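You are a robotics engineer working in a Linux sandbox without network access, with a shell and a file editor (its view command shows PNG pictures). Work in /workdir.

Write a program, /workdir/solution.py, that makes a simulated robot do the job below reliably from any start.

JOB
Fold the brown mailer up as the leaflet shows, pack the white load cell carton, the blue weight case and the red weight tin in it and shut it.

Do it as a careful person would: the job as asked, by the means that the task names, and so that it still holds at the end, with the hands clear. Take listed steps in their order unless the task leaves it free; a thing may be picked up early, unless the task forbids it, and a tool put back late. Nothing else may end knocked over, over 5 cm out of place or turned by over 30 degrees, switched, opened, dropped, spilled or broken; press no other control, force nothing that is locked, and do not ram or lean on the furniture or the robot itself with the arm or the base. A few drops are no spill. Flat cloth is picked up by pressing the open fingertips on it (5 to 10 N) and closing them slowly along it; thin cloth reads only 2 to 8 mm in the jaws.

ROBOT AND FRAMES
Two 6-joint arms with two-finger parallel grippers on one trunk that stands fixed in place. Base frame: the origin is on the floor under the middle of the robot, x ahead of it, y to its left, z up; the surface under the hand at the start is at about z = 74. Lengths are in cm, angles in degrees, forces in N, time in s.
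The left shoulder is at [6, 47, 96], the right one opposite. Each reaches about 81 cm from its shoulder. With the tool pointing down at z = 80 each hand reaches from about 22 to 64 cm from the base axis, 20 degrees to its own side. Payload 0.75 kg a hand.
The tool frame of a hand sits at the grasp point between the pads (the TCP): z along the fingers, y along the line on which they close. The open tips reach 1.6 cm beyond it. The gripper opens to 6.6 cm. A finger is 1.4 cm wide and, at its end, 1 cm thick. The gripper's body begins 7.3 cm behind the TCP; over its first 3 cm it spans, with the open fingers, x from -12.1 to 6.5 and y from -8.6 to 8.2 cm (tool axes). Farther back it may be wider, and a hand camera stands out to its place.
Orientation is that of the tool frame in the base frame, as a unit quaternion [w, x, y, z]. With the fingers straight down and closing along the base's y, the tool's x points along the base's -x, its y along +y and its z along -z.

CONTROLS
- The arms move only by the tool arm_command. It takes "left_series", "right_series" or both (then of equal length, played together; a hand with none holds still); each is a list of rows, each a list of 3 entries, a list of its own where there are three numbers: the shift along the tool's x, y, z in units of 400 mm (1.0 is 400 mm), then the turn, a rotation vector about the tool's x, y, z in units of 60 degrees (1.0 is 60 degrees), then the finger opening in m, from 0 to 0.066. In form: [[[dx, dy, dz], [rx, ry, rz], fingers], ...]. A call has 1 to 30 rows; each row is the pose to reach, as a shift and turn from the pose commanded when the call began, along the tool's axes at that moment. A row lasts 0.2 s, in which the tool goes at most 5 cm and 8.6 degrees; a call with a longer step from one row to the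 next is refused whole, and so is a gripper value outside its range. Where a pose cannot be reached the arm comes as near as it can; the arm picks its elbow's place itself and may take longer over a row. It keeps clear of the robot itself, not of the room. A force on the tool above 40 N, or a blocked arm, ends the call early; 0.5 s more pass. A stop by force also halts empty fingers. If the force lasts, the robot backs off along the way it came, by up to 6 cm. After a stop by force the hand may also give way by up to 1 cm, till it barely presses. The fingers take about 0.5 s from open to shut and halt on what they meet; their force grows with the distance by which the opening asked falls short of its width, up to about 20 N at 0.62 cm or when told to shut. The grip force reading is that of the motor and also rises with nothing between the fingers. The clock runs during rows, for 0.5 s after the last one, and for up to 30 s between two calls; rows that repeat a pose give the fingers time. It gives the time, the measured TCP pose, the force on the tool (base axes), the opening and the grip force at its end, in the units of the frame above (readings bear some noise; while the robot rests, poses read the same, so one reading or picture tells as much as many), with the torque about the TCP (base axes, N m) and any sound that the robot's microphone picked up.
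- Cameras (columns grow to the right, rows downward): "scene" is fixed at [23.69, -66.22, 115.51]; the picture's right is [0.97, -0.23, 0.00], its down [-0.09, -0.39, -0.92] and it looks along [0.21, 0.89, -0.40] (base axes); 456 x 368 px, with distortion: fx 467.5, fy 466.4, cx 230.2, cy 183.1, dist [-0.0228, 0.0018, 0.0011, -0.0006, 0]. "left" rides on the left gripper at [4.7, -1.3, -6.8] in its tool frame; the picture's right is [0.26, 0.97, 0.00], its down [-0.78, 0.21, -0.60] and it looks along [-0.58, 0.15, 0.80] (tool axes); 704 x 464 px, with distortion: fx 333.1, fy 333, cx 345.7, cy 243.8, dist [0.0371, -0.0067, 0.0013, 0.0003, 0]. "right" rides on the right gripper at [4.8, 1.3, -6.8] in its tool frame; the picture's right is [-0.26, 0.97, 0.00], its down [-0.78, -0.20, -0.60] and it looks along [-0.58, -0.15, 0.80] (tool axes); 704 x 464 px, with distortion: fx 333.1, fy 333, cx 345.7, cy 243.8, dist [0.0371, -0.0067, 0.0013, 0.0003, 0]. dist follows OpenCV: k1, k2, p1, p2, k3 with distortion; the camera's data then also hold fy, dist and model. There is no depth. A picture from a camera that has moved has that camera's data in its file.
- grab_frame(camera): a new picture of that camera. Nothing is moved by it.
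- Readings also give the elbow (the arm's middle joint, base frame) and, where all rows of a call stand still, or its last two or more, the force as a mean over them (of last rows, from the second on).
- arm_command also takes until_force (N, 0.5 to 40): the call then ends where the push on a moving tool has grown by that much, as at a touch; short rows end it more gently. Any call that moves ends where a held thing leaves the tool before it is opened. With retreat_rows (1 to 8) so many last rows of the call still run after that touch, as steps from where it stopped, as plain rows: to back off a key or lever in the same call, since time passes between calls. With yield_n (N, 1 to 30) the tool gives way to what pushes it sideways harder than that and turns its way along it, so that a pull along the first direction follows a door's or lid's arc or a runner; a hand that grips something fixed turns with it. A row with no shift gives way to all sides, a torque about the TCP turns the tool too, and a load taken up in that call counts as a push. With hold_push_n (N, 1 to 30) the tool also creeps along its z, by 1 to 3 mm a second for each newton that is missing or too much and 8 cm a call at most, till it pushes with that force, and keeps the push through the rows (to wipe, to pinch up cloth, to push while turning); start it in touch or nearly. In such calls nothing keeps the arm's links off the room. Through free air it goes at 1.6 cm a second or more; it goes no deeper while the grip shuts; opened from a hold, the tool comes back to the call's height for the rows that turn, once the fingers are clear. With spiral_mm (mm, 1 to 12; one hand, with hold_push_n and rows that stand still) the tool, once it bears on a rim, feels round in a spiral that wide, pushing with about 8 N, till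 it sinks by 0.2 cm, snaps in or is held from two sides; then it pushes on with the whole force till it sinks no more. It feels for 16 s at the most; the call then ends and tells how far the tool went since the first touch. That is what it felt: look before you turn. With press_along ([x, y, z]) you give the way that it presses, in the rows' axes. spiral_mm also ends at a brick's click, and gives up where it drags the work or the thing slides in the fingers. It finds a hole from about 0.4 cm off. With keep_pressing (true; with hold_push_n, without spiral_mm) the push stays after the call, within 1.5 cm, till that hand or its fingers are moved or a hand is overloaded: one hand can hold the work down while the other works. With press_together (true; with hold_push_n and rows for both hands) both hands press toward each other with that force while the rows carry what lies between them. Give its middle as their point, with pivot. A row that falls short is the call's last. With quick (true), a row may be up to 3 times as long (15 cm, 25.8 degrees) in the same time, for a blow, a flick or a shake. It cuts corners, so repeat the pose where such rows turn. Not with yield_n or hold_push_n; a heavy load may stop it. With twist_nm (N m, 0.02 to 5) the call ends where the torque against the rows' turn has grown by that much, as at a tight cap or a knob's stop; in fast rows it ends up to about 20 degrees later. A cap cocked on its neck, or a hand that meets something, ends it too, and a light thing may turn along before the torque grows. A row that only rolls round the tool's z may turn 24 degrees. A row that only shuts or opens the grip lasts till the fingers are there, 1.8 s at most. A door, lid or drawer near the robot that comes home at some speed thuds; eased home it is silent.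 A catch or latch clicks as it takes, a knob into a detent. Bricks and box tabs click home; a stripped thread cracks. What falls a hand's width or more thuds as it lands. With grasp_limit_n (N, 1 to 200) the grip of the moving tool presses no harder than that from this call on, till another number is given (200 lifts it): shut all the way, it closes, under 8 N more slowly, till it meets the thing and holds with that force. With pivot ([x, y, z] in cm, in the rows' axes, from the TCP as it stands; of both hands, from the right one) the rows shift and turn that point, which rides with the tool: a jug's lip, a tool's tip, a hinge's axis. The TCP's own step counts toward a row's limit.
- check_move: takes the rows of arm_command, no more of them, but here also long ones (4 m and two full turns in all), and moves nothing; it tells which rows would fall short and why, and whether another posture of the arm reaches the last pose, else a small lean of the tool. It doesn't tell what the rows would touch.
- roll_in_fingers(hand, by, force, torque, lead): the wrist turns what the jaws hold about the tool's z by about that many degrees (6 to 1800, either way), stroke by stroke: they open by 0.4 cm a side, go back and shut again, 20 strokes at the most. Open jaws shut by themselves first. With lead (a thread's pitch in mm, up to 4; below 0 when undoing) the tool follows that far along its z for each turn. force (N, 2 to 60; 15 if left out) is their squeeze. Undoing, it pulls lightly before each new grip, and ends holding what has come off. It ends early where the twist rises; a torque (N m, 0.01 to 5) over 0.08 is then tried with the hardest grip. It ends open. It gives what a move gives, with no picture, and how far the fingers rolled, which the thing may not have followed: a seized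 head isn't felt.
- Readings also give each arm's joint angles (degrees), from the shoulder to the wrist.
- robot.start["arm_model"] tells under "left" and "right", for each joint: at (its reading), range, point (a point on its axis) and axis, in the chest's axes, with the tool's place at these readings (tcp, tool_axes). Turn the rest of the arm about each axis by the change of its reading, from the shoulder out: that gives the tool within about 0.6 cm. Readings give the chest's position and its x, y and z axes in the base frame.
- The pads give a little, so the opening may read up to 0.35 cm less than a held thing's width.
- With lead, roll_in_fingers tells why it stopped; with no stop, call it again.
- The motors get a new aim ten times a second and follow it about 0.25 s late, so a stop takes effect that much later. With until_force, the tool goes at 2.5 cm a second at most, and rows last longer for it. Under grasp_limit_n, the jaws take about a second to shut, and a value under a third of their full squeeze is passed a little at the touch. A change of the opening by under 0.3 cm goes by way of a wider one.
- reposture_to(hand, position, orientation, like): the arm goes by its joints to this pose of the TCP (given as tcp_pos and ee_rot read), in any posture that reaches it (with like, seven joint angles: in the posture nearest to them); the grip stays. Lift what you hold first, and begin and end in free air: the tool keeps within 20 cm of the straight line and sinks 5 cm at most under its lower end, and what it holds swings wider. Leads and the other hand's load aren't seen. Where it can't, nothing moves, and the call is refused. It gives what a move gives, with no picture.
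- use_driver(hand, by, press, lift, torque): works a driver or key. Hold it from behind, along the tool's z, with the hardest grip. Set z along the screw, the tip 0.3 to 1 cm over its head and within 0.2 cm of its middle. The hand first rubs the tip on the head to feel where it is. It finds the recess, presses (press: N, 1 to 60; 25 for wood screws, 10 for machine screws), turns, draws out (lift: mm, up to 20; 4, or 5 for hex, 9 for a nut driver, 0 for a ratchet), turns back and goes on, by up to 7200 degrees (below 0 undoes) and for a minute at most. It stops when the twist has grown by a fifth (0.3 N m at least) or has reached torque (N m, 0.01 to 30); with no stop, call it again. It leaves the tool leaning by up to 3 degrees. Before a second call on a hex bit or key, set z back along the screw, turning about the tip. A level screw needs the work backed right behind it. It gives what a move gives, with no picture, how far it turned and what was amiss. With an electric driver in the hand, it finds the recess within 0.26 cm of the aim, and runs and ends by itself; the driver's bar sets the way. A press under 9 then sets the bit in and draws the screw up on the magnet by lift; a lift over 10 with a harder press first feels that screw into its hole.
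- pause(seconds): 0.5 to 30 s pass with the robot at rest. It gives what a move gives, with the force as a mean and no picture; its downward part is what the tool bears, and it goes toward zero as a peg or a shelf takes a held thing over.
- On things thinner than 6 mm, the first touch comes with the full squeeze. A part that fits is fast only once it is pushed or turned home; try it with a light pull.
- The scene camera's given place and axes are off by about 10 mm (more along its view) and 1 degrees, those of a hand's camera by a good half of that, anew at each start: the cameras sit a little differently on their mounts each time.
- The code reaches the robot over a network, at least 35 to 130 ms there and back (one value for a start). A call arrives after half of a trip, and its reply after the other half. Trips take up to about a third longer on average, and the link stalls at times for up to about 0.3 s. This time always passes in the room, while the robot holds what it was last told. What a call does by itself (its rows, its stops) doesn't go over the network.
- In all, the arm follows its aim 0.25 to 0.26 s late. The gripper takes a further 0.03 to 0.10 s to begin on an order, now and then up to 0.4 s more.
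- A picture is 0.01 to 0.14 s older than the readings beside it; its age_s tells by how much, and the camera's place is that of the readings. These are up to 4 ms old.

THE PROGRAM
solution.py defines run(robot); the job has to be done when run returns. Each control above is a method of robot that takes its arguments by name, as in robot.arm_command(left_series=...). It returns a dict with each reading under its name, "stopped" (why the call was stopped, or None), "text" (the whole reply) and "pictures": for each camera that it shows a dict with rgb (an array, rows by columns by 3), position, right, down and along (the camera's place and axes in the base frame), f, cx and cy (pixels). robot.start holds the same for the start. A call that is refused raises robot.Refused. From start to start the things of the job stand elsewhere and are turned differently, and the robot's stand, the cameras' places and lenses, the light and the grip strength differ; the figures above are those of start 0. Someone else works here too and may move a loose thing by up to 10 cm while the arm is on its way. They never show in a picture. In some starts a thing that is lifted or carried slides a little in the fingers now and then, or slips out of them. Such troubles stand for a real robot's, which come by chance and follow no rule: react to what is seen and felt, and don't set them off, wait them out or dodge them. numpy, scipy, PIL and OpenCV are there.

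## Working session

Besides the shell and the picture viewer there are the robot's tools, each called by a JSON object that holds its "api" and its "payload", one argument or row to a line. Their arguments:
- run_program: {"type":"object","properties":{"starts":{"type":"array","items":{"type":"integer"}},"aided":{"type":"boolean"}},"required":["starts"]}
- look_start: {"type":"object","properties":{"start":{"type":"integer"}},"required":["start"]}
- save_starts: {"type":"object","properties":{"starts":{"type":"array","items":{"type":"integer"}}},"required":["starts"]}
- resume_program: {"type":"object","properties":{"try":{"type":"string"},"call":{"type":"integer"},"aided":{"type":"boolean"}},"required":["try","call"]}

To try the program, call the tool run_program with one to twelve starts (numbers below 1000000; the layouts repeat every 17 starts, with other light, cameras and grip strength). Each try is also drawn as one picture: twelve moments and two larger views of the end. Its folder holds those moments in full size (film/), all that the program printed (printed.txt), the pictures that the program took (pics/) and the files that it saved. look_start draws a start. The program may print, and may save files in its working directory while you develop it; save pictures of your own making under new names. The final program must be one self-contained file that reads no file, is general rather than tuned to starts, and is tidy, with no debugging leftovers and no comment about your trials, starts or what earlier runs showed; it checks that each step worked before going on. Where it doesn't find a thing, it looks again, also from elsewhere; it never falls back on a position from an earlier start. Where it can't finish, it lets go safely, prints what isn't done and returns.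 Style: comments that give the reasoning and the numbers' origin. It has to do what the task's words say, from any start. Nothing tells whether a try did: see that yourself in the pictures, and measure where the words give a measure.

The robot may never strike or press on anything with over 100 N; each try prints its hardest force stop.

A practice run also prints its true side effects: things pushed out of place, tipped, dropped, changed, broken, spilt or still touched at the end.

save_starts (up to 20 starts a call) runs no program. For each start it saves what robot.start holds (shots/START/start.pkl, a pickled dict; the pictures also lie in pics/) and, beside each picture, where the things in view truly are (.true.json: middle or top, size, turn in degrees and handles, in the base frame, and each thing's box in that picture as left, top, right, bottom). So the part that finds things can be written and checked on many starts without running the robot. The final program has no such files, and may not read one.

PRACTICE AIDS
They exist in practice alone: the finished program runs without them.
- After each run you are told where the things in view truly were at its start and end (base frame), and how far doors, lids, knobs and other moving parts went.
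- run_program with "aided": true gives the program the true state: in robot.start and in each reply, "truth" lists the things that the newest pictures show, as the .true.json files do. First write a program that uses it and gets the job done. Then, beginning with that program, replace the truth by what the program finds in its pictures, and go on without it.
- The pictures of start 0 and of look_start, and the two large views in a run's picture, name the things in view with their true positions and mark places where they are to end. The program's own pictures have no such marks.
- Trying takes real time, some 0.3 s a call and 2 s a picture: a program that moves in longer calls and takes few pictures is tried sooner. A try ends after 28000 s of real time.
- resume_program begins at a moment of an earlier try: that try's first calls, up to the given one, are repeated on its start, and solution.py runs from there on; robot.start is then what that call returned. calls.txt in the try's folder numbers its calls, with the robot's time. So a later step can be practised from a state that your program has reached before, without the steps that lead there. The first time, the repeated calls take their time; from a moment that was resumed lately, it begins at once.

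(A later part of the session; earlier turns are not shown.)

```bash
cd /workdir; cat dev/b.sh dev/hooks.py dev/off.py dev/lidtest.py dev/lid2.py; cat /tmp/run.py; tail -40 solution.py
```

```text
#!/bin/bash
# usage: b.sh [ckpt.pkl] < script      (dev build: src + hooks + script)
cd /workdir
{ cat src/[0-9]*.py; if [ -n "$1" ]; then echo "STATE='$(base64 -w0 $1)'"; else echo "STATE=''"; fi; cat dev/hooks.py; cat; } > solution.py
python -c "import ast;ast.parse(open('solution.py').read())"
[ -n "$1" ] && python -c "import pickle,numpy;print('resume at',pickle.load(open('$1','rb'))['n'])"
true

# ======================= DEV HOOKS
import pickle,base64
np.set_printoptions(suppress=True,linewidth=170,precision=2)
CAL={'left':([0.48,-0.1,-0.64-0.25,-1.23,2.44,-0.71],[-0.21,0.14,-0.29,0.53,-0.11,-0.08-0.2]),'right':([0.54,0.63,-0.71-0.12,-1.22,-1.33,1.99],[0.46,-0.11,-0.46,-0.54,0.17,0.27])}
NAMES={'front wall':'front','back wall':'back','lid':'lid','tuck flap':'tuck'}
for _s in HANDS: NAMES.update({_s+' '+a:_s+' '+b for a,b in(('front ear','front ear'),('back ear','back ear'),('outer wall','outer'),('wall top','top'),('inner wall','inner'),('lid wing','wing'))})
SHORT={k:(k if ' ' not in k else k[0].upper()+k.split(' ',1)[1].replace('front ','f').replace('back ','b')) for k in CREASES}
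class Spy:
    def __init__(s,r,n=0): s.r=r; s.n=n; s.start=r.start; s.Refused=r.Refused; s.ang={}; s.things={}; s.place=None; s.tilt=0; s.seen=set(); s.upd(r.start)
    def upd(s,r):
        s.seen=set()
        for t in r.get('truth') or []:
            s.things[t['name']]=t
            if t['name']=='brown mailer': s.place=vec(*t['centre'][:2],wrap(t['yaw']+90)); s.tilt=t['tilt']
            elif 'now' in t and t['name'][13:] in NAMES: s.ang[NAMES[t['name'][13:]]]=t['now']; s.seen.add(NAMES[t['name'][13:]])
    def __getattr__(s,k):
        def f(**kw):
            s.n+=1; r=getattr(s.r,k)(**kw); s.upd(r)
            extra=[l for l in r['text'].split('\n') if l.startswith(('heard','stopped')) or 'out of reach' in l]
            if extra: print('   !!',s.n,[e[:150] for e in extra])
            return r
        return f
def say(w,label,h,keys=''):
    r=w.reply; s=w.robot; M=w.mailer.pose
    print(f"{r['time_s']:4.0f} {label:8s}",h[0],(inv(M)@w.tip(h))[:3,3].round(1),'e',(M[:3,:3].T@(w.tip(h)-w.aim(h))[:3,3]).round(1),'F',np.round(r[h+'_force']).astype(int),'g',round(w.width(h),1),'dM',(s.place-w.mailer.place).round(1),s.tilt,' '.join(f"{SHORT[k]}{'=' if k in s.seen else '~'}{v:.0f}" for k,v in s.ang.items() if SHORT[k] in keys.split()))
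def sync(w):
    w.robot.grab_frame(camera='scene'); w.mailer.place=w.robot.place.copy(); w.mailer.angles.update(w.robot.ang)
def from_old(cls,robot):
    st=pickle.loads(base64.b64decode(STATE)); w=cls(Spy(robot,st['n'])); w.robot.ang={**{k:st['ang'].get(SHORT[k],0) for k in CREASES},**w.robot.ang}; w.mailer=Mailer((0,0,0))
    for h in HANDS:
        a=w.arm[h]; dq,bb=CAL[h]; a.offset=vec(*dq); a.base=shift(35,0,74)@twist(vec(*bb))@shift(-35,0,-74); a.command=st['cmd'][h]; a.grip=st['grip'][h]
    sync(w); return w
def ckpt(w,name):
    d={k:v for k,v in w.__dict__.items() if k not in('robot','reply')}
    pickle.dump(dict(n=w.robot.n,ang=w.robot.ang,d=pickle.dumps(plain(d))),open(f'ck_{name}.pkl','wb')); print('CKPT',name,w.robot.n)
def plain(o):
    if isinstance(o,dict): return {k:plain(v) for k,v in o.items()}
    if isinstance(o,list): return [plain(v) for v in o]
    if type(o).__name__ in('Arm','Mailer','Thing','Table','View'): return ('@',type(o).__name__,plain({k:v for k,v in o.__dict__.items() if not(type(o).__name__=='View' and isinstance(v,np.ndarray) and v.size>5000)}))
    return o
def unplain(o):
    if isinstance(o,dict): return {k:unplain(v) for k,v in o.items()}
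    if isinstance(o,list): return [unplain(v) for v in o]
    if isinstance(o,tuple) and len(o)==3 and isinstance(o[0],str) and o[0]=='@': x=object.__new__(globals()[o[1]]); x.__dict__.update(unplain(o[2])); return x
    return o
def resume(cls,robot):
    if not STATE: return cls(Spy(robot))
    st=pickle.loads(base64.b64decode(STATE)); w=cls(Spy(robot,st['n'])); w.robot.ang={**st['ang'],**w.robot.ang}; w.__dict__.update(unplain(pickle.loads(st['d']))); return w
import glob,pickle,time
exec(''.join(open(f).read() for f in sorted(glob.glob('/workdir/src/[0-9]*.py')))); STATE=''; exec(open('/workdir/dev/hooks.py').read())
class Fake:
    def __init__(s): s.start=pickle.load(open('/workdir/shots/4/start.pkl','rb'))
def offline(cls,place,**ang):
    w=cls(Fake()); w.mailer=Mailer(place); LONG={v:k for k,v in SHORT.items()}; w.mailer.angles.update({LONG[k]:v for k,v in ang.items()})
    for h in HANDS: w.arm[h].q=solve(h,pose([30,SIDE[h]*45,105],tool()))
    return w
BOX=dict(front=84,back=84,**{s+k:90 for s in 'LR' for k in('outer','top','inner','fear','bear')})
K='back lid Lwing Rwing tuck'
MOUNT={'left':pose([4.72,-1.28,-8.35],turn([-31.18,-23.95,72.4])),'right':pose([4.72,1.28,-8.35],turn([-25.67,-33.34,100.8]))}
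def crease(w,h,name,grasps,keys,hold=0):
    G,room=w.roomiest(h,grasps,[(lambda G,k=k:w.mailer.frames(k)[name]@G,1,k) for k in keys[:1]+[{q:a[q]+(b[q]-a[q])*s for q in b} for a,b in zip(keys,keys[1:]) for s in steps(0,1,6)]]); print("room",round(room,1),[i for i,g in enumerate(grasps) if g is G])
    Tof=lambda k:w.mailer.frames(k)[name]@G; T=Tof(keys[0])
    w.fly(h,T@shift(0,0,-4),grip=4.5); w.move(h,T@shift(0,0,-1),pace=1.2,free=True); w.move(h,T,rest=1); say(w,'at',h,K)
    w.jaws(h,0)
    for i,(a,b) in enumerate(zip(keys,keys[1:])):
        w.move(h,*[Tof({q:a[q]+(b[q]-a[q])*s for q in b}) for s in steps(0,1,11)],pace=1,rest=1); say(w,str(list(b.values())),h,K)
        if hold and i in(1,len(keys)-3): w.wait(hold)
    w.jaws(h,3); w.move(h,w.aim(h)@shift(0,0,-5),pace=1.2); sync(w); say(w,'free',h,K)
def wing(w,h):
    s=SIDE[h]; n=h+' wing'; l=w.mailer.angles['lid']
    crease(w,h,n,[pose([17.6,s*10.5,.15],turn(-EZ*s*k)@tool(0,90,90*s)) for k in(15,25,35)],[{n:max(-8,w.mailer.angles[n]),'lid':l},{n:50,'lid':l},{n:115,'lid':l+12},{n:62,'lid':l+6}])
def squeeze(w,top=165,hold=8):
    def row(h,a,l,back=0):
        s=SIDE[h]; c,sn=cos_sin(a); r=np.interp(a,[80,110],[3.3,2.7]); g=r*sn+np.interp(a,[80,100],[-.7,.3]); y=7.85+r*c+np.interp(a,[90,130],[.25,-.3])
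        return Row(w.mailer.frames({'lid':l})['lid']@pose([17.3,s*y,g/2-.1-.5*(back>0)],turn(-EZ*s*25)@tool(0,90,90*s))@shift(0,0,-back),g+(back>0))
    l0=w.mailer.angles['lid']
    for h in HANDS: r=row(h,50,l0,4); w.fly(h,r.pose,r.grip)
    ks=[(50,l0,4),(50,l0,.01),(75,l0,0),(100,l0+4,0),(130,l0+8,0),(top,l0+10,0),(top,-10,0),(top,12,0),(top,5,0)]
    for a,b in zip(ks,ks[1:]):
        w.play({h:[row(h,*k) for k in steps(a,b,8)] for h in HANDS}); say(w,str(np.round(b[:2])),'left',K)
    w.play({h:[row(h,*k) for k in steps(ks[-1],(100,3,0),8)]+[row(h,*k) for k in steps((100,3,.01),(85,3,7),6)] for h in HANDS}); sync(w); say(w,'free','left',K)
def shots(w,h,n,name):
    a=unit(MOUNT[h][:3,:3]@vec(0,-.2,1)); A=turn(unit(np.cross(a,EZ))*math.degrees(math.acos(a[2]))); S=w.space(h,6.6); log=[]
    while len(log)<n:
        tilt,az,yaw,d=w.rng.uniform([15,-180,-180,22],[60,180,180,34]); R=tool(yaw,tilt,az)@A
        T=pose(apply(w.mailer.pose,(3,0,4))-d*tool(0,tilt,az)[:,2]-R@MOUNT[h][:3,3],R); q=w.arm[h].joints(T)
        if S.clearance(q)[0]<3 or abs(q-w.arm[h].q).max()>70: continue
        w.fly(h,T,6.6); p=w.robot.grab_frame(camera=h)['pictures'][h]
        log.append(dict(h=h,p=p,q={k:w.joints(k) for k in HANDS},g={k:w.width(k) for k in HANDS},place=w.robot.place,ang=dict(w.robot.ang)))
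    pickle.dump(log,open(f'views_{name}.pkl','wb'))
def drag(w,h,place):
    s=SIDE[h]; G=pose((-1,8.5*s,2.5),tool(0,10,180)); T=w.mailer.pose@G; w.fly(h,shift(0,0,6)@T,3); w.move(h,T,pace=1.2); w.jaws(h,0)
    w.move(h,flat_pose(*place)@G,pace=.8,rest=1); w.jaws(h,2.5); w.move(h,shift(0,0,7)@w.aim(h)); sync(w); print(w.mailer.place,w.mailer.angles['right top'])
def support(R,m): return max(-(R@vec(x*w,y*v,-d))@m for d,w,v in((0,.7,.9),(2,1.3,1)) for x in(-1,1) for y in(-1,1))
def wings_in(w,end=75,sd=2.3):
    l0=w.mailer.angles['lid']; a0=min(w.mailer.angles[h+' wing'] for h in HANDS)
    def row(h,a,l,x,F=0):
        s=SIDE[h]; n=h+' wing'; Fr=w.mailer.frames({'lid':l,n:a})[n]; R=w.mailer.pose[:3,:3]@tool(0,40,90*s); m=-Fr[:3,2]
        return Row(pose(apply(Fr,vec(x,s*(7.7+sd),0))+m*support(R,m),R),0,-F*m)
    for h in HANDS:
        T=row(h,a0-15,l0,19.9).pose; w.fly(h,shift(1,2*SIDE[h],3)@T,0); w.move(h,T,free=True)
    def go(ks):
        for a,b in zip(ks,ks[1:]): w.play({h:[row(h,*k) for k in steps(a,b,7)] for h in HANDS}); say(w,str(np.round(b[:2])),'left',K)
    ks=[(a0-15,l0,19.9,0),(75,l0,19.9,2),(97,l0,19.8,3),(97,25,19.3,3),(97,45,19.2,3),(97,62,19.2,3),(95,end,19.2,3)]
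    go(ks); w.wait(30); go([ks[-1],(95,60,19.4,3),(95,48,19.7,3)])
    w.play({h:w.line(h,[shift(0,3*SIDE[h],.5)@w.aim(h),shift(0,9*SIDE[h],6)@w.aim(h)],pace=.7) for h in HANDS}); sync(w); say(w,'free','left',K)
def tuck_in(w):
    h,o='right','left'; M=w.mailer.pose; l0=w.mailer.angles['lid']; a0=w.mailer.angles['tuck']; K2=K+' front'
    R=tool(0,30,75); x=5.8+3.5/math.tan(math.radians(w.mailer.angles['back']))+support(R,EX)
    T=w.mailer.at((x,1.5,3.5),R); w.fly(o,shift(2,0,3)@T,0); w.move(o,shift(.6,0,0)@T,pace=1,free=True); w.move(o,T,pace=.4); say(w,'back',o,K2)
    def row(l,q,g,roll,slack,F,Fz,opt):
        Fr=w.mailer.frames({'lid':l})['lid']@shift(22.35,-1,CARD/2-slack)
        return Row(astride(Fr,EX,-EY,g,roll,abs(opt),q,flip=np.sign(opt)),g,-F*Fr[:3,0]-Fz*EZ)
    r=3.0; ro=55; P=lambda a,l,sl,F:(l,*corner(a,r,ro,sl),ro,sl,F,0); l1=max(l0,48); q,g=corner(108,r,ro); q0,g0=corner(60,r,ro,.6)
    ks=[(l0,q0-2.5,g0,ro,.6,0,0),P(60,l0,.6,0),P(80,l1,.4,2.5),P(100,l1,.2,2.5),P(112,l1+2,0,2.5),P(110,62,0,2.5),P(108,73,0,2.5),(77,q,4.3,25,0,0,1),(86,q,4.3,-5,0,0,2),(92,q,4.3,-8,0,0,6)]
    m={f:[w.space(h,4,{'lid':k[0]}).clearance(w.arm[h].joints(row(*k,f).pose),True)[0] for k in ks] for f in(10,-10,25,-25,40,-40)}; opt=max(m,key=lambda f:min(min(m[f]),1.5)); print(opt,np.round(m[opt],1))
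    r_=row(*ks[0],opt); w.fly(h,r_.pose,r_.grip)
    for a,b in zip(ks,ks[1:]): w.play({h:[row(*k,opt) for k in steps(a,b,8)]}); say(w,str(np.round(b[:2],1)),h,K2)
    w.wait(20); w.move(h,shift(0,0,6)@w.aim(h),pace=.5); say(w,'free',h,K2); w.move(o,shift(3,0,4)@w.aim(o)); w.wait(30); sync(w); say(w,'later',h,K2)
def astride(F,out,along,g,roll,tilt,q=2.4,back=0,flip=1):
    "F: lid frame at the crease point; out: in-plane outward; along: crease direction to tilt towards"
    c,s=cos_sin(roll); jaw=out*c+EZ*s; m=out*s-EZ*c; cb,sb=cos_sin(tilt); z=-(m*cb+along*sb); y=jaw*flip
    return F@pose(-out*q-EZ*CARD/2+jaw*g/2+m*.7*sb-z*back,np.c_[np.cross(y,z),y,z])
def wings2(w):
    l0=w.mailer.angles['lid']
    def row(h,l,d=0,roll=45,x=19,flip=1,F=0):
        s=SIDE[h]; Fr=w.mailer.frames({'lid':l})['lid']@shift(x,s*(7.7+d),CARD/2-d/8)
        return Row(astride(Fr,EY*s,EX,3.0 if roll==45 else 3.3,roll,np.interp(l,[0,65],[abs(flip),15]),flip=np.sign(flip)),3.0 if roll==45 else 3.3,-F*EZ)
    ks=[(l0,3.5,45,20),(l0,1.5,45,20),(l0+2,0,45,20),(25,0,45,19),(45,0,45,19),(66,0,45,19.5)]; flip={}
    for h in HANDS:
        m={f:[w.space(h,3,{'lid':k[0]}).clearance(w.arm[h].joints(row(h,*k,f).pose),True)[0] for k in ks] for f in(45,-45,55,-55,65,-65)}; flip[h]=max(m,key=lambda f:min(min(m[f]),2.5)); print(flip[h],np.round(m[flip[h]],1))
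        w.fly(h,row(h,*ks[0],flip[h]).pose,3)
    for a,b in zip(ks,ks[1:]): w.play({h:[row(h,*k,flip[h]) for k in steps(a,b,8)] for h in HANDS}); say(w,str(np.round(b[:2])),'left',K)
    a=ks[-1]; b=(66,0,25,19.5); w.play({h:[row(h,*k,flip[h]) for k in steps(a,b,5)] for h in HANDS})
    w.move('right',shift(0,-8,6)@w.aim('right')); w.robot.grab_frame(camera='scene'); h='left'; say(w,'one',h,K)
    ks=[b,(70,0,5,19.5),(80,0,0,19.5),(52,0,0,19.5),(40,0,0,19.5)]
    for a,b in zip(ks,ks[1:]):
        w.play({h:[row(h,*k,flip[h]) for k in steps(a,b,10)]}); say(w,str(np.round(b[:2])),h,K)
        if b[0]==80: w.wait(30)
    w.move(h,shift(0,3,4)@w.aim(h)); sync(w); say(w,'free',h,K)
def corner(a,r,roll,slack=0):
    "lid contact q and jaw width for flap angle a, contact radius r"
    c,s=cos_sin(a); u=r*c+.15*s; d=r*s-.15*c+.15+slack; cr,sr=cos_sin(roll); return d*cr/sr-u,d/sr
def wings3(w,top=118):
    l0=w.mailer.angles['lid']
    def row(h,l,q,g,roll,slack,F,flip):
        s=SIDE[h]; Fr=w.mailer.frames({'lid':l})['lid']@shift(19,s*7.7,CARD/2-slack)
        return Row(astride(Fr,EY*s,EX,g,roll,np.interp(l,[0,65],[abs(flip),15]),q,flip=np.sign(flip)),g,-F*s*Fr[:3,1])
    P=lambda a,l,sl,F:(l,*corner(a,3.3,62,sl),62,sl,F)
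    q,g=corner(top,3.3,62); q0,g0=corner(62,3.3,62,.5)
    ks=[(l0,q0-2.5,g0,62,.5,0),P(62,l0,.5,0),P(80,l0,.4,1.5),P(100,l0,.2,1.5),P(top,l0+2,0,1.5),P(top,25,0,1.5),P(top,45,0,1.5),P(top,66,0,1.5),(66,q,4.3,28,0,0)]; flip={}
    for h in HANDS:
        m={f:[w.space(h,3,{'lid':k[0]}).clearance(w.arm[h].joints(row(h,*k,f).pose),True)[0] for k in ks] for f in(35,-35,45,-45,55,-55)}; flip[h]=max(m,key=lambda f:min(min(m[f]),2.5)); print(flip[h],np.round(m[flip[h]],1))
        r=row(h,*ks[0],flip[h]); w.fly(h,r.pose,r.grip)
    for a,b in zip(ks,ks[1:]):
        w.play({h:[row(h,*k,flip[h]) for k in steps(a,b,8)] for h in HANDS}); say(w,str(np.round(b[:2],1)),'left',K)
        if abs(w.robot.place-w.mailer.place)[0]>3: return sync(w)
    w.move('right',shift(0,-8,6)@w.aim('right')); w.robot.grab_frame(camera='scene'); h='left'; say(w,'one',h,K)
    ks=[b]+[(l,q,4.3,r,0,0) for l,r in((70,8),(80,3),(52,3),(40,3))]
    for a,b in zip(ks,ks[1:]):
        w.play({h:[row(h,*k,flip[h]) for k in steps(a,b,10)]}); say(w,str(np.round(b[:2])),h,K)
        if b[0]==80: w.wait(30)
    w.move(h,shift(0,3,4)@w.aim(h)); sync(w); say(w,'free',h,K)
def run(robot):
    w=from_old(Worker,robot); w.mailer.angles['lid']=-51.4
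    for h in HANDS: w.anchor(h)
    drag(w,'right',(35.3,0,0)); w.mailer.angles['lid']=l=-51.4
    w.fly('left',pose([32,38,100],tool(-20)))
    crease(w,'right','tuck',[pose([25.8,-5.2,.15],turn(EZ*k)@tool(180,90,-90)) for k in(10,20,30)],[dict(tuck=0,lid=l),dict(tuck=50,lid=-48),dict(tuck=120,lid=-40),dict(tuck=74,lid=-44)],20)
    for h in('right','left'):
        s=SIDE[h]; n=h+' wing'; l=w.mailer.angles['lid']
        ks=[(max(-8,w.mailer.angles[n]),l),(50,l),(120,l+4)]+([(72,l+3)] if s<0 else [(72,l+4),(70,26),(70,8)])
        crease(w,h,n,[pose([17.6,s*10.5,.15],turn(-EZ*s*k)@tool(0,90,90*s)) for k in(9,12,15,19,24)],[{n:a,'lid':b} for a,b in ks],20)
        w.fly(h,pose([32,38*s,100],tool(-20*s)))
    ckpt(w,'creased'); wings2(w); ckpt(w,'wings')
    if w.mailer.angles['lid']>36 and w.mailer.angles['left wing']>84: tuck_in(w); ckpt(w,'shut')
        s=SIDE[h]; Fr=w.mailer.frames({'lid':l})['lid']@shift(x,s*(7.7+d),CARD/2-d/8)
        return Row(astride(Fr,EY*s,EX,3.0 if roll==45 else 3.3,roll,np.interp(l,[0,65],[abs(flip),15]),flip=np.sign(flip)),3.0 if roll==45 else 3.3,-F*EZ)
    ks=[(l0,3.5,45,20),(l0,1.5,45,20),(l0+2,0,45,20),(25,0,45,19),(45,0,45,19),(66,0,45,19.5)]; flip={}
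    for h in HANDS:
        m={f:[w.space(h,3,{'lid':k[0]}).clearance(w.arm[h].joints(row(h,*k,f).pose),True)[0] for k in ks] for f in(45,-45,55,-55,65,-65)}; flip[h]=max(m,key=lambda f:min(min(m[f]),2.5)); print(flip[h],np.round(m[flip[h]],1))
        w.fly(h,row(h,*ks[0],flip[h]).pose,3)
    for a,b in zip(ks,ks[1:]): w.play({h:[row(h,*k,flip[h]) for k in steps(a,b,8)] for h in HANDS}); say(w,str(np.round(b[:2])),'left',K)
    a=ks[-1]; b=(66,0,25,19.5); w.play({h:[row(h,*k,flip[h]) for k in steps(a,b,5)] for h in HANDS})
    w.move('right',shift(0,-8,6)@w.aim('right')); w.robot.grab_frame(camera='scene'); h='left'; say(w,'one',h,K)
    ks=[b,(70,0,5,19.5),(80,0,0,19.5),(52,0,0,19.5),(40,0,0,19.5)]
    for a,b in zip(ks,ks[1:]):
        w.play({h:[row(h,*k,flip[h]) for k in steps(a,b,10)]}); say(w,str(np.round(b[:2])),h,K)
        if b[0]==80: w.wait(30)
    w.move(h,shift(0,3,4)@w.aim(h)); sync(w); say(w,'free',h,K)
def corner(a,r,roll,slack=0):
    "lid contact q and jaw width for flap angle a, contact radius r"
    c,s=cos_sin(a); u=r*c+.15*s; d=r*s-.15*c+.15+slack; cr,sr=cos_sin(roll); return d*cr/sr-u,d/sr
def wings3(w,top=118):
    l0=w.mailer.angles['lid']
    def row(h,l,q,g,roll,slack,F,flip):
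        s=SIDE[h]; Fr=w.mailer.frames({'lid':l})['lid']@shift(19,s*7.7,CARD/2-slack)
        return Row(astride(Fr,EY*s,EX,g,roll,np.interp(l,[0,65],[abs(flip),15]),q,flip=np.sign(flip)),g,-F*s*Fr[:3,1])
    P=lambda a,l,sl,F:(l,*corner(a,3.3,62,sl),62,sl,F)
    q,g=corner(top,3.3,62); q0,g0=corner(62,3.3,62,.5)
    ks=[(l0,q0-2.5,g0,62,.5,0),P(62,l0,.5,0),P(80,l0,.4,1.5),P(100,l0,.2,1.5),P(top,l0+2,0,1.5),P(top,25,0,1.5),P(top,45,0,1.5),P(top,66,0,1.5),(66,q,4.3,28,0,0)]; flip={}
    for h in HANDS:
        m={f:[w.space(h,3,{'lid':k[0]}).clearance(w.arm[h].joints(row(h,*k,f).pose),True)[0] for k in ks] for f in(35,-35,45,-45,55,-55)}; flip[h]=max(m,key=lambda f:min(min(m[f]),2.5)); print(flip[h],np.round(m[flip[h]],1))
        r=row(h,*ks[0],flip[h]); w.fly(h,r.pose,r.grip)
    for a,b in zip(ks,ks[1:]):
        w.play({h:[row(h,*k,flip[h]) for k in steps(a,b,8)] for h in HANDS}); say(w,str(np.round(b[:2],1)),'left',K)
        if abs(w.robot.place-w.mailer.place)[0]>3: return sync(w)
    w.move('right',shift(0,-8,6)@w.aim('right')); w.robot.grab_frame(camera='scene'); h='left'; say(w,'one',h,K)
    ks=[b]+[(l,q,4.3,r,0,0) for l,r in((70,8),(80,3),(52,3),(40,3))]
    for a,b in zip(ks,ks[1:]):
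        w.play({h:[row(h,*k,flip[h]) for k in steps(a,b,10)]}); say(w,str(np.round(b[:2])),h,K)
        if b[0]==80: w.wait(30)
    w.move(h,shift(0,3,4)@w.aim(h)); sync(w); say(w,'free',h,K)
def run(robot):
    w=resume(Worker,robot); wings3(w); ckpt(w,'wings')
    if w.mailer.angles['lid']>36 and w.mailer.angles['left wing']>84: tuck_in(w); ckpt(w,'shut')
```

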